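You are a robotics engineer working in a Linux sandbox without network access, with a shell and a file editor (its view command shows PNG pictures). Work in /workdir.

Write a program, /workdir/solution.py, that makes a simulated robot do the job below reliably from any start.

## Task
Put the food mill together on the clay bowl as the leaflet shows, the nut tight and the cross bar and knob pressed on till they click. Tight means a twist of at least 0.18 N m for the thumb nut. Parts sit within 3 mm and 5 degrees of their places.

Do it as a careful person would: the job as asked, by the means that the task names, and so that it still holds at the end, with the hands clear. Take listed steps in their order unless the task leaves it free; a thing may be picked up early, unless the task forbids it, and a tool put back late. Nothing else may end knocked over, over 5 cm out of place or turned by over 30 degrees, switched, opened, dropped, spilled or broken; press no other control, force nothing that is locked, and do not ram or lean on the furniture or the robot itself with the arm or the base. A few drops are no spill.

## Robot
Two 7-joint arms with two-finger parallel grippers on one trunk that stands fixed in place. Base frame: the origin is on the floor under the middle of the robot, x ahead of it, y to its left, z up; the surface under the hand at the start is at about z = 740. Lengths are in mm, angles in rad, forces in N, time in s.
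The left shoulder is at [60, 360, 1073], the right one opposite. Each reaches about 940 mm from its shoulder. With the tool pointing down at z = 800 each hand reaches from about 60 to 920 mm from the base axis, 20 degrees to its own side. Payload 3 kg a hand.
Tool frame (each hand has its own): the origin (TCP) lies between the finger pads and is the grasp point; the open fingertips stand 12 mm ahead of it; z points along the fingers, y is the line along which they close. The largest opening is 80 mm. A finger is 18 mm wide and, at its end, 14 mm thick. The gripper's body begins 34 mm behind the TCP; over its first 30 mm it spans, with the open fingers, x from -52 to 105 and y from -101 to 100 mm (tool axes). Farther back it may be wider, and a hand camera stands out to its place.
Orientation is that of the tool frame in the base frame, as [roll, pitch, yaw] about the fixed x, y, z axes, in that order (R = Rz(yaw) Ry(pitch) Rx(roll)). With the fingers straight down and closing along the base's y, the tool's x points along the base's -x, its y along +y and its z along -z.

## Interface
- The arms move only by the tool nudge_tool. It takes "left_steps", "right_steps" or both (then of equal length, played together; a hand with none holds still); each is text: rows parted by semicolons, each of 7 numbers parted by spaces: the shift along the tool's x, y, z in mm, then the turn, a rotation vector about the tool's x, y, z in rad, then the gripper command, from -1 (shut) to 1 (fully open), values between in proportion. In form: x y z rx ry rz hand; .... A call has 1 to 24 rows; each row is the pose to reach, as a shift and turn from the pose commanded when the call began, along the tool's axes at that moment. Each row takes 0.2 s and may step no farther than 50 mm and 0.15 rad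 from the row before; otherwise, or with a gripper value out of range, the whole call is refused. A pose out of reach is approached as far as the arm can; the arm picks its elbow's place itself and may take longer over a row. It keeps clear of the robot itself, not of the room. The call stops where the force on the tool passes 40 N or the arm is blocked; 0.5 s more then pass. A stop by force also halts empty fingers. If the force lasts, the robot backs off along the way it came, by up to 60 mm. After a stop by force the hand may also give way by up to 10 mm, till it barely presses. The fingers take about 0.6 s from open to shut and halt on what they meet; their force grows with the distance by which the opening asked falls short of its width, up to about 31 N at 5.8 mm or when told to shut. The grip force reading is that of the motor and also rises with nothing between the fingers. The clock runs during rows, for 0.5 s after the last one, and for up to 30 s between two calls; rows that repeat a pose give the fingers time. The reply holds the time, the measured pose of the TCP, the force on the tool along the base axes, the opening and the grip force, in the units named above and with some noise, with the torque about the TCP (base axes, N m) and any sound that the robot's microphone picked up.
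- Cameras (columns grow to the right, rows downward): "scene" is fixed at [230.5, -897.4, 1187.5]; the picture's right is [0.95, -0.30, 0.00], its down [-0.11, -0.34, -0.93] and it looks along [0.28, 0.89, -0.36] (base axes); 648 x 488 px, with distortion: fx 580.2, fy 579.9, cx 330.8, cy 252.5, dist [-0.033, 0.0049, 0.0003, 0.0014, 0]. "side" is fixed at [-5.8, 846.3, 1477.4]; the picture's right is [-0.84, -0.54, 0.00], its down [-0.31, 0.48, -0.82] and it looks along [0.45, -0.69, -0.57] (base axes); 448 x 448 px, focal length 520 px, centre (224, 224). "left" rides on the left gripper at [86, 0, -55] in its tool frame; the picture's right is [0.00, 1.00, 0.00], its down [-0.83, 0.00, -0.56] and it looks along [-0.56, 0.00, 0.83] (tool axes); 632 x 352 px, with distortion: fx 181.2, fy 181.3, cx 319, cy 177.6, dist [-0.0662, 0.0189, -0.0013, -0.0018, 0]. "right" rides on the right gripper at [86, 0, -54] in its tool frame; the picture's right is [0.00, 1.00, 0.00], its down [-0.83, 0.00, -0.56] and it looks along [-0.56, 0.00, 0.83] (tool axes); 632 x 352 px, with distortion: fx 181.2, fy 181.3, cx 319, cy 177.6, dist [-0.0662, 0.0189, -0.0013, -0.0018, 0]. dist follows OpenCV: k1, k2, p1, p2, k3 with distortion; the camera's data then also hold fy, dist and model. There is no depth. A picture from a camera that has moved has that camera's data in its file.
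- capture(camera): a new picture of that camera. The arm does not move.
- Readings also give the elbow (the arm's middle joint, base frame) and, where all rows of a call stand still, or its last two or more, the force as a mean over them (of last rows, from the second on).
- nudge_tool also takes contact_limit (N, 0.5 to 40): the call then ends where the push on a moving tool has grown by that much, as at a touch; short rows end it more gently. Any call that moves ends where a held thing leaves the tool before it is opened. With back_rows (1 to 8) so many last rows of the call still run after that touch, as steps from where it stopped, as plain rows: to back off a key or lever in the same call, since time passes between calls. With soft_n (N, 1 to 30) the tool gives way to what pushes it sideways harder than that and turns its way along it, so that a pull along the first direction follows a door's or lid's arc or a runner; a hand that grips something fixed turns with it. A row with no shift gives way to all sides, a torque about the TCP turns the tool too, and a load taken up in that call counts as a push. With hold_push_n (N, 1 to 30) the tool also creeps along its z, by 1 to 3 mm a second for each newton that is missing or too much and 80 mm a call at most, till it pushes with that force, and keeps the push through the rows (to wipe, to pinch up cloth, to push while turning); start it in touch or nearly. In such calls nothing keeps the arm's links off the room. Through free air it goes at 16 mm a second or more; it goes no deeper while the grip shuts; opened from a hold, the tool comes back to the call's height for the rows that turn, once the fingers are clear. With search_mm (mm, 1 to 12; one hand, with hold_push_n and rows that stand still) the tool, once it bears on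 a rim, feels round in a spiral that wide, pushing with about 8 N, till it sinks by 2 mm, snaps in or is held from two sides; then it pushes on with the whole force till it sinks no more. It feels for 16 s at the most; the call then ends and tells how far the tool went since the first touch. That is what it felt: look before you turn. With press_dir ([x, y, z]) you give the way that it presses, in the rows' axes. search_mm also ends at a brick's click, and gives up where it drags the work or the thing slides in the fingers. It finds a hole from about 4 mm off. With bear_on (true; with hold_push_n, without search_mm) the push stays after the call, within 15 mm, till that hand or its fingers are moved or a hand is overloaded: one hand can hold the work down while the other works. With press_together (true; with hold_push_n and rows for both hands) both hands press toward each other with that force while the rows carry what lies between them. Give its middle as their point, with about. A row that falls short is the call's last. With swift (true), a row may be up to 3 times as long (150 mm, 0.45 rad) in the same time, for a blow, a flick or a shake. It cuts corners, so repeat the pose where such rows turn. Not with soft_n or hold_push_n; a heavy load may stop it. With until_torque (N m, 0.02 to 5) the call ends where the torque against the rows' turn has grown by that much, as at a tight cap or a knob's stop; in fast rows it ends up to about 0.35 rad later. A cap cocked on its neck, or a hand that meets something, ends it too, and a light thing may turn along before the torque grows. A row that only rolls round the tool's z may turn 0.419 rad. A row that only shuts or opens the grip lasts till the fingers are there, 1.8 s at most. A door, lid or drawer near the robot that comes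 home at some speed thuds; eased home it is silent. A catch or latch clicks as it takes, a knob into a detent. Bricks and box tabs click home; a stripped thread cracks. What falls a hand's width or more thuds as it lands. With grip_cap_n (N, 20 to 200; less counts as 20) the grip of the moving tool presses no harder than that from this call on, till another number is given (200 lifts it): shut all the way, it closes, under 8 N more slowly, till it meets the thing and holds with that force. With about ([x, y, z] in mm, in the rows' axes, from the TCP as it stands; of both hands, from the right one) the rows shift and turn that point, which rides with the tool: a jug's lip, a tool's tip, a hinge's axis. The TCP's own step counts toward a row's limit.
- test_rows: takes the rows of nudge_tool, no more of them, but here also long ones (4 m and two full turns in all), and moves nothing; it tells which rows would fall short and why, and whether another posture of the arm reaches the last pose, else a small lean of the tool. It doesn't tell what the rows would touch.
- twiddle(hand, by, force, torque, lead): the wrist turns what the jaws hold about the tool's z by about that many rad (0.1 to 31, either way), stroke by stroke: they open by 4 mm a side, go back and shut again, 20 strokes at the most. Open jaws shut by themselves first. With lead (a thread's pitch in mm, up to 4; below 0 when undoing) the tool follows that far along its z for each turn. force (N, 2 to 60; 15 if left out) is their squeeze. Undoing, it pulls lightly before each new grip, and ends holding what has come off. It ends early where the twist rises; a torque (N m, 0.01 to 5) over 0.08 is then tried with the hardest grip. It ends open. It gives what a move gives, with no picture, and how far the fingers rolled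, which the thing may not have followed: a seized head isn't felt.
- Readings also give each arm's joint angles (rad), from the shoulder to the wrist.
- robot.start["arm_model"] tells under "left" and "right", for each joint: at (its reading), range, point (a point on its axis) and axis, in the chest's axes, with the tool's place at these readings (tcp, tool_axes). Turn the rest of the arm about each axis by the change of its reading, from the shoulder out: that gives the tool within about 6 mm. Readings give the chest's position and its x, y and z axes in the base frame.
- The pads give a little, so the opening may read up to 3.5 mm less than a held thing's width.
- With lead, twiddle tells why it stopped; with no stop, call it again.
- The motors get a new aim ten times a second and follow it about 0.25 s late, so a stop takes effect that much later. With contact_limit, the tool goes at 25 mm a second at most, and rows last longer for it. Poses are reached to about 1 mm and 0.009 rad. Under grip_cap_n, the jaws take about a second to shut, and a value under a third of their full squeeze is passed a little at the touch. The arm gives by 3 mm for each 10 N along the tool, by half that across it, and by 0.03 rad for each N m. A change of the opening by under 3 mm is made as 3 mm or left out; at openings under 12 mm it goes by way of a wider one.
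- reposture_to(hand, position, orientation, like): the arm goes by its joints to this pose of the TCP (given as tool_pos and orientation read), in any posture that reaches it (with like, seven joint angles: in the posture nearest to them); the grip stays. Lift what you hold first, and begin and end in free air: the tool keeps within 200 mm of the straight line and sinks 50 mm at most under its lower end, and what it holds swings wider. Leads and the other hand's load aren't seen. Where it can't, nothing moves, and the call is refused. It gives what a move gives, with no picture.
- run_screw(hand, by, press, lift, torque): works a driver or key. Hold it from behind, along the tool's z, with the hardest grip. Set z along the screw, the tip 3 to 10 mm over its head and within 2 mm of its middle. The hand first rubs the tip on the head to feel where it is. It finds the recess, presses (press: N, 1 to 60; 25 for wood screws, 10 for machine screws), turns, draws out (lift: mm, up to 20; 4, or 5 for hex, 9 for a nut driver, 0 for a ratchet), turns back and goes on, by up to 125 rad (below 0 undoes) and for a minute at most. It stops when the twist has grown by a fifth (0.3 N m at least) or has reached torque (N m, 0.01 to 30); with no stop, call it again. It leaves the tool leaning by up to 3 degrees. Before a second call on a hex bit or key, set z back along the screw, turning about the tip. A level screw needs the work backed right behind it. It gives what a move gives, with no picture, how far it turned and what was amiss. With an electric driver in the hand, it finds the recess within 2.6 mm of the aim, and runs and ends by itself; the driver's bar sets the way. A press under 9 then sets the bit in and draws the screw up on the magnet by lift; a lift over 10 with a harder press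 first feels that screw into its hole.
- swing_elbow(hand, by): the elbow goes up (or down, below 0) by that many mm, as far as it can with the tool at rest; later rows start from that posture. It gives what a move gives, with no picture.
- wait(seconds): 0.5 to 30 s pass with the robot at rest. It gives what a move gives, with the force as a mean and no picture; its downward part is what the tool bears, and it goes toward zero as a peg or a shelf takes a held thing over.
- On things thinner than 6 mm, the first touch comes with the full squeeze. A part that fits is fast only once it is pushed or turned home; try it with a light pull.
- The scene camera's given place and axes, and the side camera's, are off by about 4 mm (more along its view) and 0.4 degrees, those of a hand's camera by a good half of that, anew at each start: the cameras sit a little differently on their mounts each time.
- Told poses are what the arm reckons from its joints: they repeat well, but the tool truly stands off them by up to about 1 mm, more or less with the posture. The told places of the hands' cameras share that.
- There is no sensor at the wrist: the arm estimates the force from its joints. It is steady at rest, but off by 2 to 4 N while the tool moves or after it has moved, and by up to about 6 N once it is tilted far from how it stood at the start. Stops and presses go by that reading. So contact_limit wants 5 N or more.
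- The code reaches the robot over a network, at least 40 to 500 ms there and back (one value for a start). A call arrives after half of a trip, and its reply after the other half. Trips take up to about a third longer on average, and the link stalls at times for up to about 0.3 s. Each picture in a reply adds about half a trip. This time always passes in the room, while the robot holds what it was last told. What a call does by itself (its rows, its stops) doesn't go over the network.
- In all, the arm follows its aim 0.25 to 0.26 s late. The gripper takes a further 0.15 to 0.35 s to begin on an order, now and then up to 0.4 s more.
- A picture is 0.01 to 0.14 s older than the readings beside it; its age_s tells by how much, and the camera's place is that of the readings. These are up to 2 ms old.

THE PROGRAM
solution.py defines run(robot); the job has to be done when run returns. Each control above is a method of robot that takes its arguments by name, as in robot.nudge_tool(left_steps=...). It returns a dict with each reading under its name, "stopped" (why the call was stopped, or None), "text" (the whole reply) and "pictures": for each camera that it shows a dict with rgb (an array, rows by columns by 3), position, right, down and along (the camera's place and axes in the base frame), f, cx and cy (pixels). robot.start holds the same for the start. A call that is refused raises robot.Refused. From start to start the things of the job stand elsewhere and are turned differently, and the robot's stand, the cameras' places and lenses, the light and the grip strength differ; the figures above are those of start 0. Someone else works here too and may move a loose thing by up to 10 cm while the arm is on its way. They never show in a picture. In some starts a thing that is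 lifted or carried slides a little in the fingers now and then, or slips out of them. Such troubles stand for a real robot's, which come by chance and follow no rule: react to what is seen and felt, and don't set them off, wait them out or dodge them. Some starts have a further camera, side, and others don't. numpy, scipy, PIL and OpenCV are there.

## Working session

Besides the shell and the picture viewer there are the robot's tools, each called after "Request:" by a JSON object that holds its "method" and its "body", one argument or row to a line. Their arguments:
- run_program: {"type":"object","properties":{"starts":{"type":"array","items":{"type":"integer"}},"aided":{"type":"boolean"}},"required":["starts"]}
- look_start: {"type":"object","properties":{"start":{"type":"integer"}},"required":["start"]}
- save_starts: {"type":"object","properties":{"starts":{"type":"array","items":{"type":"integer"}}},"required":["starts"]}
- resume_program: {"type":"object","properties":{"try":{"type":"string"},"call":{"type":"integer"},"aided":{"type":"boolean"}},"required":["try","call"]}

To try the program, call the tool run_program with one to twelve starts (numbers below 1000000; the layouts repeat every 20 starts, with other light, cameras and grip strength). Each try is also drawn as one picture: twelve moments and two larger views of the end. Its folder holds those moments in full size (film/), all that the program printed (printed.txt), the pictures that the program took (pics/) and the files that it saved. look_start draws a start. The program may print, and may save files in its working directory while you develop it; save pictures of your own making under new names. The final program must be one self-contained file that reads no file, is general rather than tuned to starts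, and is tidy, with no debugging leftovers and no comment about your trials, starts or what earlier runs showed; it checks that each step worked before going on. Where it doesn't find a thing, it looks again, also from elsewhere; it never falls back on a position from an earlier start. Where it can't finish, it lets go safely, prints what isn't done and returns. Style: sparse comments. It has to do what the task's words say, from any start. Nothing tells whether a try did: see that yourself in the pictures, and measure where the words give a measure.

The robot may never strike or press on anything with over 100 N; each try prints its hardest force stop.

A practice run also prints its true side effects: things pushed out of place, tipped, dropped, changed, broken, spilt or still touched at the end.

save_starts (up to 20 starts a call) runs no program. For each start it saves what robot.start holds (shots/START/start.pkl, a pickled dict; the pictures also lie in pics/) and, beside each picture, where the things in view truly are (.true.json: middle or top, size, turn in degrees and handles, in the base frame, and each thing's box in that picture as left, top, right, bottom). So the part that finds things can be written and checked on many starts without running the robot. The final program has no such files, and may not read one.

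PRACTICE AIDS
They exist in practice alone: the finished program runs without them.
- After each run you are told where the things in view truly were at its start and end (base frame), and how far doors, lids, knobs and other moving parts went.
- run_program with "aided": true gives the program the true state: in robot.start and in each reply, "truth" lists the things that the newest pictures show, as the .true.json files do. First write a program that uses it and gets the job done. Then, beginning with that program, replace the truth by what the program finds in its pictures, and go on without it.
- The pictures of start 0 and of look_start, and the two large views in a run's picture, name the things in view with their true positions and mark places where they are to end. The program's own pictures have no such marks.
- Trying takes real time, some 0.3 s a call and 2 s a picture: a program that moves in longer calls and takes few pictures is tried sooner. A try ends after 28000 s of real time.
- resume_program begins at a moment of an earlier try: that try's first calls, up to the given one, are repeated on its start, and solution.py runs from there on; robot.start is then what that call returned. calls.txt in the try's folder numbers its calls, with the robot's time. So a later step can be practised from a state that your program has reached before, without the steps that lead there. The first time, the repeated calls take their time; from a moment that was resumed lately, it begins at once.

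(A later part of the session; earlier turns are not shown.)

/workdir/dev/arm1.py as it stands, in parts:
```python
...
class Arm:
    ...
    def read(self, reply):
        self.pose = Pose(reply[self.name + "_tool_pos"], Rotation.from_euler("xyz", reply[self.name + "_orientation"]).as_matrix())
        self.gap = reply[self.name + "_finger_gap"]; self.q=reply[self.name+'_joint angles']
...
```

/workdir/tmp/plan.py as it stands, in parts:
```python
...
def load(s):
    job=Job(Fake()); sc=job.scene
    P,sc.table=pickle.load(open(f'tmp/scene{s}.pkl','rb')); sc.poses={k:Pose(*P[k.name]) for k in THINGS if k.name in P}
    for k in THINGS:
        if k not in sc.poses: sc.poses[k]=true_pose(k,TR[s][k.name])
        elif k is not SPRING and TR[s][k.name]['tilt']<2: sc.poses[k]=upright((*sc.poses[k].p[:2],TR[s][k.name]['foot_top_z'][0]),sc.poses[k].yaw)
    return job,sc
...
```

Request:
{"method": "run_program", "body": {
  "starts": [92,93,94,95,96],
  "aided": true
}}

```text
start 92: the program ran to its end; ended at 1061 s after 652 calls; force stops 0; side effects: none; picture: runs/052_start92/film.png
truly, at the start (base frame, mm): clay bowl middle [550.0, 130.0, 781.0], turned -90.0 degrees; mill hopper middle [672.0, 424.0, 780.0], turned -138.0 degrees; sieve disc middle [413.0, 368.0, 750.0], turned -81.0 degrees; mill paddle middle [623.0, -77.0, 786.0], turned -6.0 degrees; mill spring middle [640.0, -292.0, 757.0], turned 54.0 degrees; crank arm middle [368.0, -17.0, 760.0], turned 44.0 degrees; cross bar middle [478.0, -118.0, 759.0], turned -91.0 degrees; thumb nut middle [561.0, -283.0, 747.0], turned 71.0 degrees; crank knob middle [673.0, -192.0, 759.0], turned 61.0 degrees; wide drying board middle [438.0, -137.0, 748.0], turned -91.0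 degrees; instruction leaflet middle [839.0, -238.0, 873.0], turned -81.0 degrees
truly, at the end (base frame, mm): clay bowl middle [550.0, 130.0, 781.0], turned -90.0 degrees; mill hopper middle [507.0, 131.0, 832.0], turned -92.0 degrees; sieve disc middle [550.0, 129.0, 805.0], turned -70.0 degrees; mill paddle middle [550.0, 129.0, 843.0], turned 83.0 degrees; mill spring middle [550.0, 129.0, 843.0], turned 60.0 degrees; crank arm middle [548.0, 96.0, 884.0], turned -93.0 degrees; cross bar middle [550.0, 130.0, 865.0], turned -92.0 degrees; thumb nut middle [550.0, 129.0, 887.0], turned 3.0 degrees; crank knob middle [547.0, 62.0, 898.0], turned 46.0 degrees
Trying again: the spring slipped out of the fingers.
Trying again: the knob has shifted in the fingers.
The food mill stands assembled on the bowl.
cpu 172

start 93: the program ran to its end; ended at 1089 s after 572 calls; force stops 0; side effects: none; picture: runs/052_start93/film.png
truly, at the start (base frame, mm): clay bowl middle [673.0, 138.0, 781.0], turned -90.0 degrees; mill hopper middle [738.0, 450.0, 780.0], turned 57.0 degrees; sieve disc middle [441.0, 266.0, 750.0], turned 76.0 degrees; mill paddle middle [622.0, -67.0, 786.0], turned -87.0 degrees; mill spring middle [724.0, -124.0, 757.0], turned 51.0 degrees; crank arm middle [395.0, -107.0, 768.0], turned -67.0 degrees; cross bar middle [474.0, -90.0, 759.0], turned -88.0 degrees; thumb nut middle [300.0, -196.0, 747.0], turned -129.0 degrees; crank knob middle [603.0, -191.0, 759.0], turned -28.0 degrees; instruction leaflet middle [872.0, -234.0, 873.0], turned -88.0 degrees; wide drying board middle [434.0, -112.0, 748.0], turned -88.0 degrees
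truly, at the end (base frame, mm): clay bowl middle [673.0, 138.0, 781.0], turned -90.0 degrees; mill hopper middle [631.0, 149.0, 832.0], turned -105.0 degrees; sieve disc middle [673.0, 138.0, 805.0], turned -29.0 degrees; mill paddle middle [672.0, 137.0, 843.0], turned 73.0 degrees; mill spring middle [672.0, 138.0, 843.0], turned 80.0 degrees; crank arm middle [663.0, 105.0, 884.0], turned -105.0 degrees; cross bar middle [672.0, 138.0, 865.0], turned -105.0 degrees; thumb nut middle [672.0, 137.0, 887.0], turned -11.0 degrees; crank knob middle [654.0, 72.0, 898.0], turned -133.0 degrees
The food mill stands assembled on the bowl.
cpu 150

start 94: the program ran to its end; ended at 883 s after 563 calls; force stops 0; side effects: none; picture: runs/052_start94/film.png
truly, at the start (base frame, mm): clay bowl middle [456.0, -5.0, 781.0], turned -178.0 degrees; mill hopper middle [669.0, 332.0, 780.0], turned 46.0 degrees; sieve disc middle [379.0, 180.0, 750.0], turned 112.0 degrees; mill paddle middle [661.0, 7.0, 786.0], turned -146.0 degrees; mill spring middle [370.0, -154.0, 764.0], turned -176.0 degrees; crank arm middle [431.0, -292.0, 767.0], turned -122.0 degrees; cross bar middle [487.0, -243.0, 759.0], turned -88.0 degrees; thumb nut middle [647.0, -218.0, 747.0], turned 158.0 degrees; crank knob middle [537.0, -501.0, 759.0], turned 25.0 degrees; wide drying board middle [447.0, -264.0, 748.0], turned -88.0 degrees; instruction leaflet middle [821.0, -389.0, 873.0], turned -96.0 degrees
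truly, at the end (base frame, mm): clay bowl middle [456.0, -5.0, 781.0], turned -178.0 degrees; mill hopper middle [413.0, -4.0, 832.0], turned -92.0 degrees; sieve disc middle [456.0, -6.0, 805.0], turned 176.0 degrees; mill paddle middle [455.0, -6.0, 843.0], turned -94.0 degrees; mill spring middle [455.0, -6.0, 843.0], turned 133.0 degrees; crank arm middle [454.0, -40.0, 884.0], turned -92.0 degrees; cross bar middle [455.0, -5.0, 865.0], turned -92.0 degrees; thumb nut middle [455.0, -6.0, 887.0], turned 126.0 degrees; crank knob middle [452.0, -73.0, 898.0], turned 8.0 degrees; wide drying board middle [447.0, -264.0, 748.0], turned -88.0 degrees
The food mill stands assembled on the bowl.
cpu 160

start 95: the program ran to its end; ended at 1003 s after 599 calls; force stops 0; side effects: none; picture: runs/052_start95/film.png
truly, at the start (base frame, mm): clay bowl middle [572.0, 41.0, 781.0], turned -95.0 degrees; mill hopper middle [472.0, 355.0, 780.0], turned 3.0 degrees; sieve disc middle [389.0, 46.0, 750.0], turned -77.0 degrees; mill paddle middle [643.0, -188.0, 786.0], turned 174.0 degrees; mill spring middle [563.0, -118.0, 757.0], turned 94.0 degrees; crank arm middle [598.0, -398.0, 763.0], turned -16.0 degrees; cross bar middle [488.0, -223.0, 759.0], turned -90.0 degrees; thumb nut middle [634.0, -414.0, 747.0], turned 29.0 degrees; crank knob middle [327.0, -140.0, 759.0], turned 137.0 degrees; wide drying board middle [448.0, -242.0, 748.0], turned -90.0 degrees; instruction leaflet middle [849.0, -247.0, 873.0], turned -89.0 degrees
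truly, at the end (base frame, mm): clay bowl middle [572.0, 41.0, 781.0], turned -95.0 degrees; mill hopper middle [613.0, 52.0, 832.0], turned 104.0 degrees; sieve disc middle [571.0, 42.0, 805.0], turned 27.0 degrees; mill paddle middle [571.0, 42.0, 843.0], turned -76.0 degrees; mill spring middle [570.0, 41.0, 843.0], turned 50.0 degrees; crank arm middle [563.0, 74.0, 884.0], turned 105.0 degrees; cross bar middle [572.0, 41.0, 865.0], turned -76.0 degrees; thumb nut middle [571.0, 42.0, 887.0], turned 9.0 degrees; crank knob middle [554.0, 107.0, 898.0], turned -15.0 degrees
The food mill stands assembled on the bowl.
cpu 177

start 96: the program ran to its end; ended at 1127 s after 616 calls; force stops 0; side effects: none; picture: runs/052_start96/film.png
truly, at the start (base frame, mm): clay bowl middle [551.0, 23.0, 781.0], turned -175.0 degrees; mill hopper middle [458.0, 345.0, 780.0], turned 8.0 degrees; sieve disc middle [352.0, 22.0, 750.0], turned 115.0 degrees; mill paddle middle [564.0, -208.0, 786.0], turned 163.0 degrees; mill spring middle [285.0, -235.0, 757.0], turned 119.0 degrees; crank arm middle [487.0, -447.0, 753.0], turned -9.0 degrees; cross bar middle [440.0, -215.0, 759.0], turned -90.0 degrees; thumb nut middle [662.0, -326.0, 747.0], turned -139.0 degrees; crank knob middle [580.0, -378.0, 759.0], turned -38.0 degrees; wide drying board middle [400.0, -235.0, 748.0], turned -90.0 degrees; instruction leaflet middle [810.0, -276.0, 873.0], turned -87.0 degrees
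truly, at the end (base frame, mm): clay bowl middle [551.0, 23.0, 781.0], turned -175.0 degrees; mill hopper middle [593.0, 23.0, 832.0], turned 90.0 degrees; sieve disc middle [550.0, 23.0, 805.0], turned -155.0 degrees; mill paddle middle [550.0, 23.0, 843.0], turned -90.0 degrees; mill spring middle [550.0, 24.0, 843.0], turned 145.0 degrees; crank arm middle [551.0, 57.0, 884.0], turned 90.0 degrees; cross bar middle [551.0, 23.0, 865.0], turned -90.0 degrees; thumb nut middle [550.0, 23.0, 887.0], turned -175.0 degrees; crank knob middle [551.0, 91.0, 898.0], turned 52.0 degrees
The food mill stands assembled on the bowl.
cpu 157
```

```bash
cd /workdir && cat src/g_screw.py; for s in 92 93 94 95 96; do echo == $s; grep -v '^      \.' runs/052_start$s/log.txt | awk '/inspect nut/{f=1} f' | grep -v -e 'mill hopper' -e options -e 'search' -e hold| cut -c1-190; done
```

```text
# ---------------------------------------------------------------- screwing the nut on

STROKE, BACK_ROLL, SHAFT_PLAY = 0.73, 0.35, 0.1
SNUG, CLAMPING, TIGHT = 0.15, 0.22, 0.28


class Screwing:
    """The holder has the crank's pin between its fingers, and the turner works the nut stroke by stroke."""

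    def __init__(self, holder, turner, wrench, outward):
        self.holder, self.turner, self.wrench, self.outward = holder, turner, wrench, outward
        self.strokes, self.unloaded = 0, 0.0

    def bearing(self):
        """The twist on the nut shows in the force of the pin on the holder."""
        return self.holder.reading("force") @ np.cross(self.outward, UP) * CRANK_PIN / 1000

    def swing(self, angle):
        self.turner.roll_to(self.wrench.raised(-min(0.2 * self.strokes, 1.5)).moved(spin=angle * UP))

    def take(self, angle, squeeze=200):
        self.strokes += 1
        if self.strokes > 65:
            raise Trouble("the nut does not get tight")
        self.swing(angle)
        self.unloaded = self.bearing()
        self.turner.jaws(SHUT, grip_cap_n=squeeze)
        if self.turner.gap < 20:
            raise Trouble("the nut is not on its stud")

    def turn(self, steps, enough):
        """Turns the nut on by a stroke, or till it resists enough. Tells the greatest twist."""
        twists = []
        for _ in range(steps):
            stopped = self.turner.roll(2 * STROKE / steps, until_torque=0.6)
            twists.append(self.bearing() - self.unloaded)
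            if stopped or twists[-1] > enough:
                break
        note("stroke", self.strokes, twists, self.holder.gap)  # dev
        return max(twists)

    def push(self, way):
        for arm, sign in ((self.turner, 1), (self.holder, -1)):
            arm.nudge([arm.aim.moved(sign * way * self.outward)])

    def run_down(self):
        twist = 0
        while twist < SNUG:
            self.take(STROKE, squeeze=20)
            twist = self.turn(2, SNUG)
            self.turner.jaws(33)

    def square_crank(self):
        """The nut has dragged the shaft to the end of its play in the crank, so it is eased and run down anew.

        A roll back takes the shaft to the other end, a short one on to the middle, and a push wedges it there.
        """
        for _ in range(2):
            self.take(-STROKE)
            self.turner.roll(-2 * STROKE, until_torque=0.6)
            self.turner.jaws(33)
        self.holder.jaws(SHUT, grip_cap_n=20)
        twist = 0
        while twist < CLAMPING:
            self.take(STROKE - BACK_ROLL)
            self.turner.roll(-BACK_ROLL - SHAFT_PLAY)
            self.turner.roll(SHAFT_PLAY)
            self.push(4)
            twist = self.turn(6, CLAMPING)
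            self.push(-4)
            self.turner.jaws(33)
        self.holder.jaws(13)

    def pull_tight(self):
        """The nut counts as tight once it has resisted several strokes running: one bite may ease off again.

        The mill creeps under the load, and a swing of the barely open fingers round the nut brings it back.
        """
        twists = [0.0]
        while min(twists[-3:]) < TIGHT and min(twists[-5:]) < CLAMPING:
            self.swing(-STROKE)
            self.take(STROKE)
            twists.append(self.turn(8, TIGHT))
            self.turner.jaws(28)
== 92
 572.8 #313 inspect nut 0.79 1.68 (549.4 128.9 885.9 y59.6 t0.0,0.0) (549.5 128.8 886.5 y59.6 t0.1,0.1)  TRUE(549.0 131.0 885 y131 t0)
 604.6 #331 stroke 1 [0.01 0.01] 13.30 
 611.0 #336 stroke 2 [0.00 0.01] 13.30 
 617.3 #341 stroke 3 [0.02 0.01] 13.30 
 623.9 #346 stroke 4 [0.02 0.02] 13.30 
 631.2 #351 stroke 5 [0.00 0.01] 13.30 
 638.8 #356 stroke 6 [-0.01 -0.03] 13.30 
 645.7 #361 stroke 7 [0.01 0.00] 13.30 
 652.0 #366 stroke 8 [0.00 0.00] 13.30 
 658.6 #371 stroke 9 [0.01 -0.03] 13.30 
 665.1 #376 stroke 10 [0.01 0.01] 13.30 
 671.8 #381 stroke 11 [0.01 0.01] 13.30 
 678.3 #386 stroke 12 [0.00 0.00] 13.30 
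 685.3 #391 stroke 13 [0.01 0.02] 13.30 
 692.5 #396 stroke 14 [0.01 0.01] 13.30 
 699.7 #401 stroke 15 [0.03 0.03] 13.30 
 706.1 #406 stroke 16 [0.00 0.00] 13.30 
 712.4 #411 stroke 17 [0.02 0.01] 13.30 
 719.0 #416 stroke 18 [0.00 0.01] 13.30 
 725.5 #421 stroke 19 [0.08 0.09] 13.30 
 732.3 #426 stroke 20 [0.01 -0.00] 13.30 
 738.8 #431 stroke 21 [-0.01 -0.01] 13.30 
 745.1 #436 stroke 22 [0.01 0.02] 13.30 
 751.5 #441 stroke 23 [-0.01 -0.01] 13.30 
 758.0 #446 stroke 24 [0.01 0.01] 13.30 
 764.6 #451 stroke 25 [0.01 -0.00] 13.30 
 771.3 #456 stroke 26 [0.01 0.08] 13.30 
 777.8 #460 stroke 27 [0.25] 13.60 
 802.9 #482 stroke 30 [0.14 0.12 0.11 0.11 0.11 0.09] 7.10 
 816.8 #497 stroke 31 [0.03 0.02 0.03 0.02 0.04 0.01] 7.10 
 831.1 #512 stroke 32 [0.06 0.08 0.17 -0.08 0.18 0.34] 7.10 
 846.6 #527 stroke 33 [0.09 0.10 0.16 0.18 0.19 0.22 0.21 0.21] 13.60 
 854.3 #534 stroke 34 [0.18 0.26 0.29] 13.60 
 862.0 #540 stroke 35 [0.01 0.33] 13.60 
 870.1 #546 stroke 36 [0.03 0.32] 13.60 
 893.3 #557 inspect nut 0.75 1.63 (550.8 127.5 879.5 y57.9 t0.0,0.0) (551.6 126.9 879.6 y57.9 t-0.8,0.4)  TRUE(552.0 127.0 879 y3 t0)
 913.6 #568 grasp knob (672.6 -192.7 768.0 y0.0 t0.0,-0.0)  TRUE(673.0 -192.0 740 y61 t0)
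 928.4 #577 TROUBLE the knob has shifted in the fingers 
 966.8 #595 grasp knob (581.3 -100.2 768.9 y60.0 t0.1,0.3)  TRUE(581.0 -99.0 740 y123 t0)
 982.5 #605 refine crank 0.64 (552.1 126.6 872.3 y-93.5 t-0.2,0.1)  TRUE(551.8 127.7 871 y-93 t0)
 982.5 #605 seat knob (547.9 58.7 880.3 y-17.3 t0.0,0.0) (548.2 58.8 908.6 y-17.3 t0.2,-0.1)  TRUE(550.0 61.0 916 y45 t1)
 992.2 #610 down knob [0.00 0.00 0.00] 0.23  TRUE(550.0 61.0 916 y45 t1)
 994.6 #611 press 14  (549.4 59.1 909.0 y-17.3 t-0.1,-0.4) 
 997.5 #612 press 18 heard: snap (548.8 58.8 907.9 y-17.4 t-0.3,-0.3) 
1003.2 #618 inspect knob 0.59 1.27 (547.9 58.7 880.3 y-17.3 t0.0,0.0) (547.1 59.0 880.4 y-17.3 t0.2,0.7)  TRUE(547.0 60.0 879 y45 t0)
1019.6 #626 refine crank 0.66 (550.2 126.3 871.6 y-93.1 t-0.3,0.1)  TRUE(550.8 127.7 871 y-93 t0)
1019.6 #626 off knob [1.43 -0.07 -0.00]  TRUE(547.0 60.0 879 y45 t0)
1032.5 #634 bowl bowl 0.60 (549.5 130.2 740.4 y0.0 t-0.0,0.1) [-0.94 1.63 -51.27]  TRUE(550.0 130.0 740 y-90 t0)
1032.5 #634 off bar [-0.94 1.63 -0.00]  TRUE(551.0 128.0 861 y-92 t0)
1037.9 #638 grasp bar (552.6 184.1 875.2 y-92.2 t-0.0,-0.0)  TRUE(551.0 128.0 861 y-92 t0)
1051.9 #650 bowl bowl 0.55 (549.5 130.3 740.4 y0.0 t-0.0,0.1) [-0.06 0.23 -51.21]  TRUE(550.0 130.0 740 y-90 t0)
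1051.9 #650 off bar [-0.06 0.23 -0.00]  TRUE(550.0 130.0 861 y-92 t0)
== 93
 554.4 #256 inspect nut 0.72 1.62 (674.5 139.2 885.8 y-105.2 t0.0,0.0) (673.9 138.7 885.8 y-105.2 t-1.6,0.0)  TRUE(674.0 139.0 885 y126 t0)
 594.4 #275 stroke 1 [0.02 0.04] 13.30 
 602.3 #280 stroke 2 [0.01 -0.00] 13.30 
 610.3 #285 stroke 3 [0.02 0.02] 13.30 
 618.4 #290 stroke 4 [0.04 0.00] 13.60 
 626.3 #295 stroke 5 [0.01 0.00] 13.60 
 634.7 #300 stroke 6 [0.01 -0.01] 13.30 
 642.8 #305 stroke 7 [0.02 0.03] 13.30 
 651.0 #310 stroke 8 [0.01 0.02] 13.60 
 659.5 #315 stroke 9 [0.00 -0.00] 13.60 
 668.2 #320 stroke 10 [0.01 0.00] 13.30 
 676.5 #325 stroke 11 [0.03 0.03] 13.30 
 684.2 #330 stroke 12 [0.02 0.03] 13.60 
 692.3 #335 stroke 13 [0.01 0.04] 13.60 
 700.2 #340 stroke 14 [0.01 0.01] 13.60 
 708.0 #345 stroke 15 [0.03 0.01] 13.30 
 715.8 #350 stroke 16 [0.02 0.03] 13.60 
 724.0 #355 stroke 17 [0.01 0.02] 13.60 
 732.0 #360 stroke 18 [0.01 0.01] 13.60 
 740.0 #365 stroke 19 [0.01 0.01] 13.30 
 747.9 #370 stroke 20 [0.05 0.03] 13.30 
 756.2 #375 stroke 21 [0.03 0.03] 13.30 
 764.8 #380 stroke 22 [0.03 -0.00] 13.30 
 773.6 #385 stroke 23 [0.03 0.01] 13.30 
 781.4 #390 stroke 24 [0.01 0.01] 13.30 
 789.0 #395 stroke 25 [-0.01 -0.02] 13.30 
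 796.6 #400 stroke 26 [0.01 -0.01] 13.30 
 803.1 #404 stroke 27 [0.22] 13.90 
 834.2 #426 stroke 30 [-0.01 -0.02 -0.04 -0.06 -0.05 -0.05] 7.10 
 852.6 #441 stroke 31 [0.08 0.04 0.07 0.05 0.04 -0.03] 7.10 
 869.5 #455 stroke 32 [0.06 0.03 0.04 0.21 0.38] 7.10 
 889.3 #470 stroke 33 [0.05 0.10 0.11 0.13 0.15 0.17 0.11 -0.01] 13.30 
 897.9 #476 stroke 34 [0.16 0.32] 13.90 
 908.1 #483 stroke 35 [0.06 0.25 0.39] 13.90 
 923.1 #494 stroke 36 [0.16 0.16 0.16 -0.05 0.19 0.21 0.41] 13.90 
 957.8 #507 inspect nut 0.68 1.55 (675.8 138.2 879.8 y-105.5 t0.0,0.0) (676.3 136.8 879.8 y-105.5 t-1.5,0.3)  TRUE(677.0 137.0 879 y-12 t0)
 984.2 #518 grasp knob (603.5 -191.3 768.4 y75.0 t-0.1,0.3)  TRUE(603.0 -191.0 740 y-28 t0)
1004.1 #528 refine crank 0.57 (676.3 137.0 872.2 y-106.8 t-0.2,0.1)  TRUE(676.9 137.2 871 y-107 t0)
1004.1 #528 seat knob (656.6 71.9 880.2 y-105.5 t0.0,0.0) (656.5 72.1 908.8 y-30.5 t0.4,-0.3)  TRUE(661.0 73.0 917 y-133 t0)
1014.5 #532 down knob [0.00 0.00 0.00] 0.24  TRUE(661.0 73.0 917 y-133 t0)
1017.4 #533 press 14  (658.2 72.1 909.0 y-30.6 t0.2,-0.2) 
1020.7 #534 press 18 heard: snap (657.9 71.7 908.0 y-30.7 t-0.0,-0.0) 
1027.8 #540 inspect knob 0.48 1.18 (656.8 71.9 880.3 y-105.3 t0.0,0.0) (656.6 71.6 880.4 y-105.3 t0.7,0.6)  TRUE(657.0 72.0 879 y-133 t0)
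1046.8 #548 refine crank 0.57 (675.1 137.4 871.6 y-105.8 t-0.2,0.1)  TRUE(675.3 136.4 871 y-106 t0)
1046.8 #548 off knob [0.44 -0.14 -0.00]  TRUE(657.0 72.0 879 y-133 t0)
1057.6 #555 bowl bowl 0.46 (672.6 137.8 740.6 y0.0 t-0.0,0.1) [-3.34 0.09 -51.11]  TRUE(673.0 138.0 740 y-90 t0)
1057.6 #555 off bar [-3.34 0.09 -0.00]  TRUE(676.0 137.0 861 y-105 t0)
1064.4 #559 grasp bar (690.7 191.1 875.2 y-105.4 t-0.0,-0.0)  TRUE(676.0 137.0 861 y-105 t0)
1081.9 #571 bowl bowl 0.46 (672.9 137.8 740.4 y0.0 t-0.0,0.1) [0.43 -0.36 -51.12]  TRUE(673.0 138.0 740 y-90 t0)
1081.9 #571 off bar [0.43 -0.36 -0.00]  TRUE(672.0 138.0 861 y-105 t0)
== 94
 463.1 #263 inspect nut 0.78 1.68 (456.2 -4.5 886.2 y74.5 t0.0,0.0) (456.6 -4.6 885.3 y74.5 t-0.5,-0.1)  TRUE(456.0 -4.0 885 y-121 t0)
 490.9 #279 stroke 1 [0.03 0.03] 13.50 
 497.1 #284 stroke 2 [-0.01 0.02] 13.50 
 503.7 #289 stroke 3 [-0.01 0.02] 13.40 
 509.9 #294 stroke 4 [0.02 0.01] 13.40 
 516.3 #299 stroke 5 [0.00 -0.03] 13.50 
 522.8 #304 stroke 6 [0.02 0.03] 13.50 
 529.9 #309 stroke 7 [0.03 0.03] 13.50 
 536.4 #314 stroke 8 [0.03 0.00] 13.50 
 543.4 #319 stroke 9 [0.02 0.03] 13.50 
 551.0 #324 stroke 10 [0.03 0.02] 13.50 
 557.6 #329 stroke 11 [0.00 0.03] 13.40 
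 563.8 #334 stroke 12 [0.02 0.03] 13.50 
 571.0 #339 stroke 13 [0.03 -0.00] 13.40 
 578.2 #344 stroke 14 [0.03 0.01] 13.40 
 584.7 #349 stroke 15 [0.04 0.01] 13.50 
 591.2 #354 stroke 16 [0.01 -0.00] 13.40 
 598.0 #359 stroke 17 [0.02 0.04] 13.40 
 604.5 #364 stroke 18 [0.10 0.10] 13.50 
 611.2 #369 stroke 19 [0.03 0.03] 13.40 
 617.4 #374 stroke 20 [0.02 0.03] 13.50 
 623.7 #379 stroke 21 [-0.02 -0.01] 13.50 
 630.4 #384 stroke 22 [0.05 0.04] 13.50 
 636.8 #389 stroke 23 [-0.03 0.03] 13.50 
 643.2 #394 stroke 24 [0.03 -0.01] 13.40 
 650.2 #399 stroke 25 [0.02 0.01] 13.40 
 656.4 #404 stroke 26 [0.03 0.01] 13.40 
 663.4 #409 stroke 27 [0.08 0.09] 13.60 
 668.9 #413 stroke 28 [0.20] 13.80 
 693.1 #435 stroke 31 [0.00 -0.04 -0.09 -0.06 -0.09 0.00] 7.20 
 704.2 #447 stroke 32 [0.21 0.12 0.24] 7.20 
 719.7 #462 stroke 33 [0.04 0.05 0.03 0.08 0.10 0.13 0.15 0.18] 13.50 
 726.5 #468 stroke 34 [0.24 0.31] 13.80 
 735.0 #475 stroke 35 [0.12 0.25 0.45] 14.20 
 743.9 #482 stroke 36 [0.09 0.20 0.31] 13.80 
 758.9 #489 elbow right [180.00 -406.00 1373.10] 
 769.5 #492 elbow right [-13.00 -310.00 1386.80] 
 776.5 #496 inspect nut 0.73 1.62 (456.5 -5.2 880.7 y73.1 t0.0,0.0) (458.0 -6.8 880.2 y73.1 t-1.0,-0.2)  TRUE(458.0 -7.0 879 y127 t0)
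 791.7 #506 grasp knob (537.3 -501.4 767.8 y-0.0 t0.0,0.1)  TRUE(537.0 -501.0 740 y25 t0)
 807.4 #516 refine crank 0.54 (456.9 -6.0 873.0 y-92.1 t-0.2,0.0)  TRUE(458.2 -6.3 871 y-92 t0)
 807.4 #516 seat knob (454.4 -74.0 881.0 y-16.7 t0.0,0.0) (455.2 -74.2 908.9 y-16.7 t0.7,-0.1)  TRUE(455.0 -73.0 920 y8 t0)
 817.5 #521 down knob [0.00 0.00 0.00] -0.21  TRUE(455.0 -73.0 920 y8 t0)
 819.5 #522 press 14  (455.9 -73.9 908.8 y-16.7 t0.5,0.2) 
 821.8 #523 press 18 heard: snap (456.3 -74.1 907.6 y-16.6 t0.4,0.1) 
 827.5 #529 inspect knob 0.56 1.26 (454.4 -74.0 880.9 y-16.7 t0.0,0.0) (453.7 -74.4 880.6 y-16.6 t0.5,0.6)  TRUE(454.0 -74.0 879 y8 t0)
 843.9 #538 refine crank 0.47 (456.0 -6.9 873.1 y-92.8 t-0.3,0.1)  TRUE(457.8 -6.3 871 y-93 t0)
 843.9 #538 off knob [1.34 -0.06 -0.00]  TRUE(454.0 -74.0 879 y8 t0)
 856.5 #546 bowl bowl 0.55 (456.5 -4.7 740.9 y-0.0 t0.0,0.0) [-2.46 0.52 -51.13]  TRUE(456.0 -5.0 740 y-178 t0)
 856.5 #546 off bar [-2.46 0.52 -0.00]  TRUE(458.0 -6.0 861 y-92 t0)
 861.8 #550 grasp bar (459.8 49.0 875.6 y-91.2 t-0.0,-0.0)  TRUE(458.0 -6.0 861 y-92 t0)
 875.5 #562 bowl bowl 0.52 (456.7 -4.7 740.9 y0.0 t-0.0,0.1) [-0.04 -0.14 -51.13]  TRUE(456.0 -5.0 740 y-178 t0)
 875.5 #562 off bar [-0.04 -0.14 -0.00]  TRUE(455.0 -5.0 861 y-92 t0)
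== 95
 554.4 #295 inspect nut 0.79 1.68 (573.8 39.4 884.6 y105.2 t0.0,0.0) (574.0 40.1 884.5 y105.2 t-0.5,-0.4)  TRUE(573.0 41.0 885 y128 t0)
 594.3 #315 stroke 1 [0.05 0.04] 11.90 
 601.8 #320 stroke 2 [0.02 0.01] 11.90 
 608.3 #325 stroke 3 [-0.00 0.01] 11.90 
 614.9 #330 stroke 4 [0.03 0.07] 11.90 
 621.9 #335 stroke 5 [-0.00 0.00] 11.90 
 628.6 #340 stroke 6 [0.02 -0.01] 11.90 
 635.4 #345 stroke 7 [0.02 0.01] 11.90 
 641.9 #350 stroke 8 [0.01 -0.02] 11.90 
 648.7 #355 stroke 9 [0.03 0.01] 11.90 
 655.8 #360 stroke 10 [0.00 0.03] 11.90 
 662.6 #365 stroke 11 [0.01 0.04] 11.90 
 669.1 #370 stroke 12 [0.01 -0.02] 11.90 
 676.9 #375 stroke 13 [0.00 0.00] 11.90 
 683.8 #380 stroke 14 [0.01 0.03] 12.20 
 690.9 #385 stroke 15 [0.01 0.01] 11.90 
 697.5 #390 stroke 16 [0.02 0.00] 11.90 
 704.3 #395 stroke 17 [-0.00 -0.01] 11.90 
 711.4 #400 stroke 18 [0.02 0.00] 11.90 
 718.6 #405 stroke 19 [0.02 0.02] 12.20 
 725.1 #410 stroke 20 [0.01 0.02] 12.20 
 731.9 #415 stroke 21 [-0.01 0.01] 12.20 
 738.7 #420 stroke 22 [0.03 0.06] 11.90 
 745.4 #425 stroke 23 [0.02 0.02] 11.90 
 752.0 #430 stroke 24 [0.00 0.00] 11.90 
 759.6 #435 stroke 25 [-0.01 0.01] 11.90 
 767.0 #440 stroke 26 [0.02 0.05] 12.20 
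 774.4 #445 stroke 27 [-0.01 0.07] 12.20 
 780.5 #449 stroke 28 [0.17] 12.50 
 805.8 #471 stroke 31 [-0.08 -0.09 -0.15 -0.02 -0.05 0.06] 7.00 
 818.0 #483 stroke 32 [0.07 0.12 0.34] 7.00 
 833.1 #498 stroke 33 [0.06 0.08 0.12 0.15 0.17 0.18 0.19 0.24] 13.60 
 841.0 #505 stroke 34 [0.23 0.24 0.29] 13.60 
 850.5 #513 stroke 35 [0.04 0.24 0.18 0.34] 13.90 
 860.8 #521 stroke 36 [0.27 0.03 0.26 0.54] 14.20 
 888.8 #533 inspect nut 0.75 1.63 (567.9 43.6 880.6 y104.2 t0.0,0.0) (567.5 43.8 880.7 y104.2 t-1.3,-0.2)  TRUE(568.0 45.0 879 y6 t0)
 904.8 #543 grasp knob (325.9 -140.5 769.2 y0.0 t-0.1,0.2)  TRUE(327.0 -140.0 740 y137 t0)
 924.7 #553 refine crank 0.61 (569.5 44.7 871.9 y101.9 t0.1,-0.1)  TRUE(569.0 44.0 871 y102 t0)
 924.7 #553 seat knob (555.5 111.2 879.9 y-151.2 t0.0,0.0) (556.1 111.3 906.9 y-151.3 t-2.2,6.5)  TRUE(545.0 107.0 915 y-15 t9)
 935.0 #558 down knob [0.00 0.00 0.00] 3.60  TRUE(545.0 107.0 915 y-15 t9)
 937.2 #559 press 14 heard: snap (556.6 111.2 909.3 y-151.5 t-2.5,6.9) 
 943.1 #565 inspect knob 0.53 1.13 (555.5 111.1 879.4 y-151.4 t0.0,0.0) (553.1 110.5 880.4 y-151.4 t-1.1,-0.4)  TRUE(552.0 110.0 879 y-16 t0)
 950.9 #572 refine crank 0.54 (569.1 44.7 871.9 y103.6 t0.1,-0.1)  TRUE(568.2 44.3 871 y104 t0)
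 950.9 #572 off knob [-0.20 -0.03 -0.00]  TRUE(552.0 110.0 879 y-16 t0)
 975.6 #582 bowl bowl 0.62 (572.3 40.2 740.1 y0.0 t0.0,-0.1) [2.74 -2.46 -51.17]  TRUE(572.0 41.0 740 y-95 t0)
 975.6 #582 off bar [2.74 -2.46 -0.00]  TRUE(569.0 44.0 861 y-76 t0)
 981.2 #586 grasp bar (582.3 -10.9 874.8 y103.4 t-0.0,-0.0)  TRUE(569.0 44.0 861 y-76 t0)
 995.7 #598 bowl bowl 0.60 (572.2 40.4 740.0 y-0.0 t-0.0,-0.1) [0.01 0.57 -51.22]  TRUE(572.0 41.0 740 y-95 t0)
 995.7 #598 off bar [0.01 0.57 -0.00]  TRUE(572.0 41.0 861 y-76 t0)
== 96
 557.8 #281 inspect nut 0.75 1.64 (553.2 23.3 885.6 y89.4 t0.0,0.0) (552.7 23.7 885.0 y89.4 t-0.9,-0.9)  TRUE(552.0 24.0 885 y-51 t0)
 599.5 #299 stroke 1 [0.03 0.04] 12.70 
 608.0 #304 stroke 2 [0.02 0.01] 12.60 
 615.8 #309 stroke 3 [0.01 0.01] 12.70 
 623.9 #314 stroke 4 [0.02 0.01] 12.60 
 631.7 #319 stroke 5 [0.01 0.01] 12.60 
 639.9 #324 stroke 6 [0.01 0.02] 12.60 
 647.6 #329 stroke 7 [0.01 0.03] 12.60 
 655.6 #334 stroke 8 [0.02 0.01] 12.70 
 663.8 #339 stroke 9 [0.01 0.01] 12.70 
 672.1 #344 stroke 10 [0.03 0.03] 12.60 
 679.9 #349 stroke 11 [0.04 0.01] 12.60 
 687.7 #354 stroke 12 [0.01 0.01] 12.70 
 696.2 #359 stroke 13 [0.01 0.02] 12.60 
 703.7 #364 stroke 14 [0.03 -0.01] 12.60 
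 712.0 #369 stroke 15 [0.02 0.01] 12.60 
 720.2 #374 stroke 16 [0.02 0.02] 12.60 
 728.6 #379 stroke 17 [0.03 0.03] 12.70 
 736.6 #384 stroke 18 [0.00 0.01] 12.60 
 745.7 #389 stroke 19 [0.01 0.01] 12.60 
 754.1 #394 stroke 20 [0.03 0.05] 12.60 
 762.0 #399 stroke 21 [0.00 -0.01] 12.60 
 770.1 #404 stroke 22 [0.01 0.02] 12.70 
 780.3 #409 stroke 23 [0.01 0.01] 12.60 
 789.6 #414 stroke 24 [0.02 0.04] 12.70 
 798.8 #419 stroke 25 [-0.01 0.01] 12.70 
 807.1 #424 stroke 26 [0.01 0.03] 12.70 
 814.2 #428 stroke 27 [0.19] 13.10 
 843.3 #450 stroke 30 [-0.02 0.03 -0.01 -0.03 -0.05 -0.05] 7.00 
 860.3 #465 stroke 31 [0.01 0.05 0.02 0.01 0.06 0.03] 7.00 
 873.5 #476 stroke 32 [0.13 0.31] 7.00 
 891.2 #491 stroke 33 [0.07 0.09 0.09 0.11 0.13 0.18 0.20 0.25] 13.50 
 901.7 #499 stroke 34 [0.07 0.16 0.22 0.45] 14.00 
 915.6 #510 stroke 35 [0.17 0.23 0.25 0.10 -0.02 0.22 0.49] 14.00 
 924.7 #516 stroke 36 [0.05 0.29] 13.70 
 954.7 #528 inspect nut 0.69 1.58 (550.1 24.7 880.1 y89.5 t0.0,0.0) (549.6 25.0 880.2 y89.6 t-1.5,0.1)  TRUE(550.0 26.0 879 y-178 t0)
 977.1 #539 grasp knob (579.8 -378.4 767.9 y0.0 t0.0,-0.0)  TRUE(580.0 -378.0 740 y-38 t0)
 996.8 #549 refine crank 0.53 (550.8 24.8 872.1 y87.0 t0.0,-0.0)  TRUE(550.2 25.3 871 y87 t0)
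 996.8 #549 seat knob (554.3 92.7 880.1 y89.5 t0.0,0.0) (554.2 92.3 907.7 y89.5 t0.5,0.2)  TRUE(548.0 92.0 918 y52 t1)
1007.9 #554 down knob [0.00 0.00 0.00] 0.39  TRUE(548.0 92.0 918 y52 t1)
1010.4 #555 press 14 heard: snap (554.8 92.8 906.9 y89.4 t0.2,-0.1) 
1015.2 #558 elbow right [264.10 -253.00 1303.80] 
1018.8 #562 inspect knob 0.59 1.46 (554.3 92.8 879.7 y89.6 t0.0,0.0) (554.9 91.8 879.7 y89.6 t0.6,0.3)  TRUE(555.0 93.0 879 y51 t0)
1045.3 #573 refine crank 0.45 (551.2 25.8 872.1 y86.2 t0.1,-0.0)  TRUE(551.2 25.3 871 y87 t0)
1045.3 #573 off knob [-4.19 0.15 -0.00]  TRUE(555.0 93.0 879 y51 t0)
1052.5 #577 grasp knob (555.7 93.6 908.1 y-150.3 t-0.0,-0.0)  TRUE(555.0 93.0 879 y51 t0)
1069.0 #589 refine crank 0.52 (550.6 26.2 872.4 y89.1 t0.1,-0.1)  TRUE(550.0 25.3 871 y90 t0)
1069.0 #589 off knob [-0.88 0.02 -0.00]  TRUE(550.0 93.0 879 y52 t0)
1095.1 #599 bowl bowl 0.67 (551.6 22.4 740.4 y-0.0 t0.0,-0.1) [0.68 -2.21 -51.24]  TRUE(551.0 23.0 740 y-175 t0)
1095.1 #599 off bar [0.68 -2.21 -0.00]  TRUE(550.0 25.0 861 y-90 t0)
1101.5 #603 grasp bar (550.3 -29.8 875.1 y89.5 t-0.0,-0.0)  TRUE(550.0 25.0 861 y-90 t0)
1119.5 #615 bowl bowl 0.66 (551.6 22.6 740.4 y0.0 t0.0,-0.1) [0.49 0.12 -51.26]  TRUE(551.0 23.0 740 y-175 t0)
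1119.5 #615 off bar [0.49 0.12 -0.00]  TRUE(551.0 23.0 861 y-90 t0)
```

View /workdir/runs/052_start92/film.png

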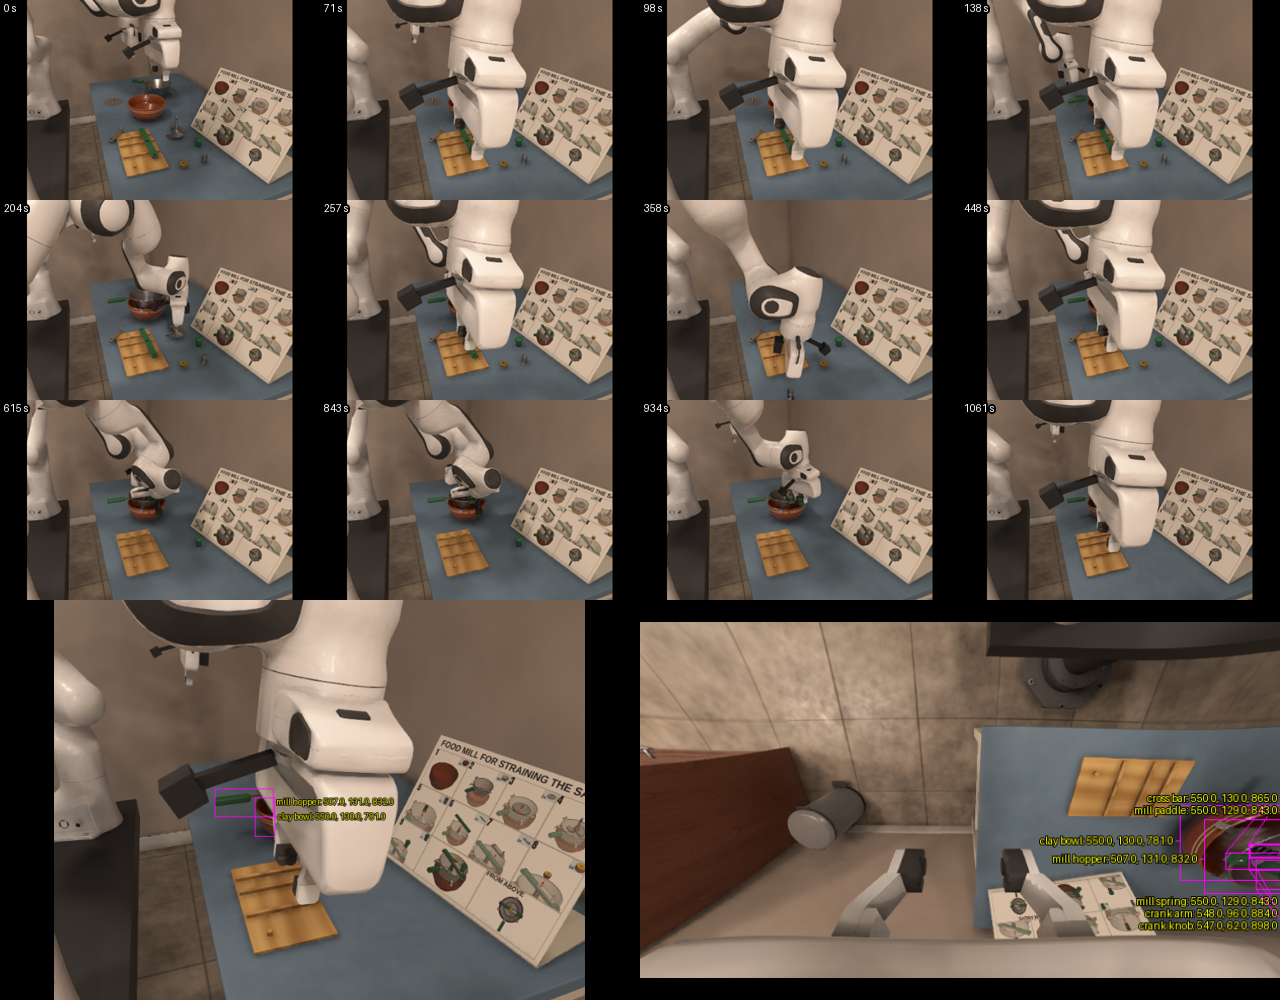

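```bash
cd /workdir && cat tmp/chk.py; cat > tmp/ck2.py <<'E'
import pickle,glob,sys,re
NAMES={'clay bowl':'bowl','mill hopper':'hopper','sieve disc':'sieve','mill paddle':'paddle','mill spring':'spring','cross bar':'bar','crank arm':'crank','thumb nut':'nut','crank knob':'knob','instruction leaflet':'leaflet','wide drying board':'board'}
for d in sorted(sum((glob.glob(f'runs/{r}_start*') for r in sys.argv[1:]),[])):
    try: L=pickle.load(open(d+'/log.pkl','rb'))
    except Exception as e: continue
    txt=open(d+'/log.txt').read()
    st=[(int(m[1]),m[2],float(m[3])) for m in re.finditer(r'#(\d+) stroke \d+ \[(.*?)\] ([\d.]+)',txt)]
    if not st: continue
    n0,n1=st[0][0],st[-1][0]; out=[]
    for e in L:
        if e['tag']=='pic' and e.get('truth'):
            T={NAMES[t['name']]:t for t in e['truth']}
            if 'crank' in T and 'paddle' in T and e['n']>n0-25: out.append((e['n']>n1,(T['crank']['yaw']-T['paddle']['yaw']+45)%90-45))
    print(d[5:],'before',[v for a,v in out if not a][-1:],'after',[v for a,v in out if a][:1],'end',[v for a,v in out if a][-1:],' | '.join(s[1] for s in st if s[2]<9))
E
python3 tmp/ck2.py 040 041 042 043 044 045 046 047 048 050 052
```

```text
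import pickle,sys,re,math,numpy as np
N={'clay bowl':'bowl','mill hopper':'hopper','sieve disc':'sieve','mill paddle':'paddle','mill spring':'spring','cross bar':'bar','crank arm':'crank','thumb nut':'nut','crank knob':'knob'}
def R(y): y=math.radians(y); return np.array([[math.cos(y),-math.sin(y)],[math.sin(y),math.cos(y)]])
def w(a,p): return (a+p/2)%p-p/2
def report(T):
    c={n:np.array(t[0][:2],float)-R(t[1])@{'hopper':(0,-42.5),'crank':(33.7,0)}.get(n,(0,0)) for n,t in T.items()}
    Z=dict(hopper=832,sieve=805,paddle=843,spring=843,bar=865,crank=884,nut=887,knob=898); out=[]; bad=False
    for n,b in (('hopper','bowl'),('sieve','hopper'),('paddle','hopper'),('spring','paddle'),('bar','hopper'),('crank','paddle'),('nut','paddle'),('knob','crank')):
        if n not in c or b not in c: out.append(n+' ?'); bad=True; continue
        d=np.linalg.norm(c[n]-c[b]-(R(T[b][1])@(68,0) if n=='knob' else 0)); dz=T[n][0][2]-Z[n]; s=f'{n} {d:.1f}'+(f'z{dz:+.0f}' if abs(dz)>1 else ''); bad|=d>2.8 or abs(dz)>1.5
        if n in('bar','crank'): a=w(T[n][1]-T[b][1],180 if n=='bar' else 90); s+=f' {a:+.0f}deg'; bad|=abs(a)>4
        out.append(s)
    return ('BAD ' if bad else 'ok  ')+' | '.join(out)
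if __name__=='__main__':
  for run in sys.argv[1:]:
    try: L=pickle.load(open(run+'/log.pkl','rb'))
    except Exception as e: print(run,e); continue
    T={}
    for e in L:
        if e['tag']=='pic':
            for t in e['truth'] or []:
                if t['name'] in N: T[N[t['name']]]=(t['centre'],t['yaw'])
    s=open(run+'/log.txt').read(); print(run[5:],report(T))
    taps={k:s.count(' down '+k) for k in N.values() if s.count(' down '+k)>1}
    tw=[max(map(float,m.split())) for m in re.findall(r' stroke \d+ \[(.*)\]',s)]
    print('     taps',taps,'strokes',len(tw),'peak %.2f'%max(tw,default=0),re.findall(r'TROUBLE (.*) ',s),set(re.findall(r'heard: ([\w ,]+?)[\'\n]',s)))
050_start114 before [-1.0] after [1.0] end [1.0] -0.04 -0.07 -0.05 -0.07 -0.02 -0.02 | -0.08 -0.04 -0.07 0.10 0.34
052_start92 before [0.0] after [4.0] end [4.0] 0.14 0.12 0.11 0.11 0.11 0.09 | 0.03 0.02 0.03 0.02 0.04 0.01 | 0.06 0.08 0.17 -0.08 0.18 0.34
052_start93 before [1.0] after [1.0] end [2.0] -0.01 -0.02 -0.04 -0.06 -0.05 -0.05 | 0.08 0.04 0.07 0.05 0.04 -0.03 | 0.06 0.03 0.04 0.21 0.38
052_start94 before [0.0] after [2.0] end [2.0] 0.00 -0.04 -0.09 -0.06 -0.09 0.00 | 0.21 0.12 0.24
052_start95 before [1.0] after [1.0] end [1.0] -0.08 -0.09 -0.15 -0.02 -0.05 0.06 | 0.07 0.12 0.34
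052_start96 before [0.0] after [1.0] end [0.0] -0.02 0.03 -0.01 -0.03 -0.05 -0.05 | 0.01 0.05 0.02 0.01 0.06 0.03 | 0.13 0.31
```

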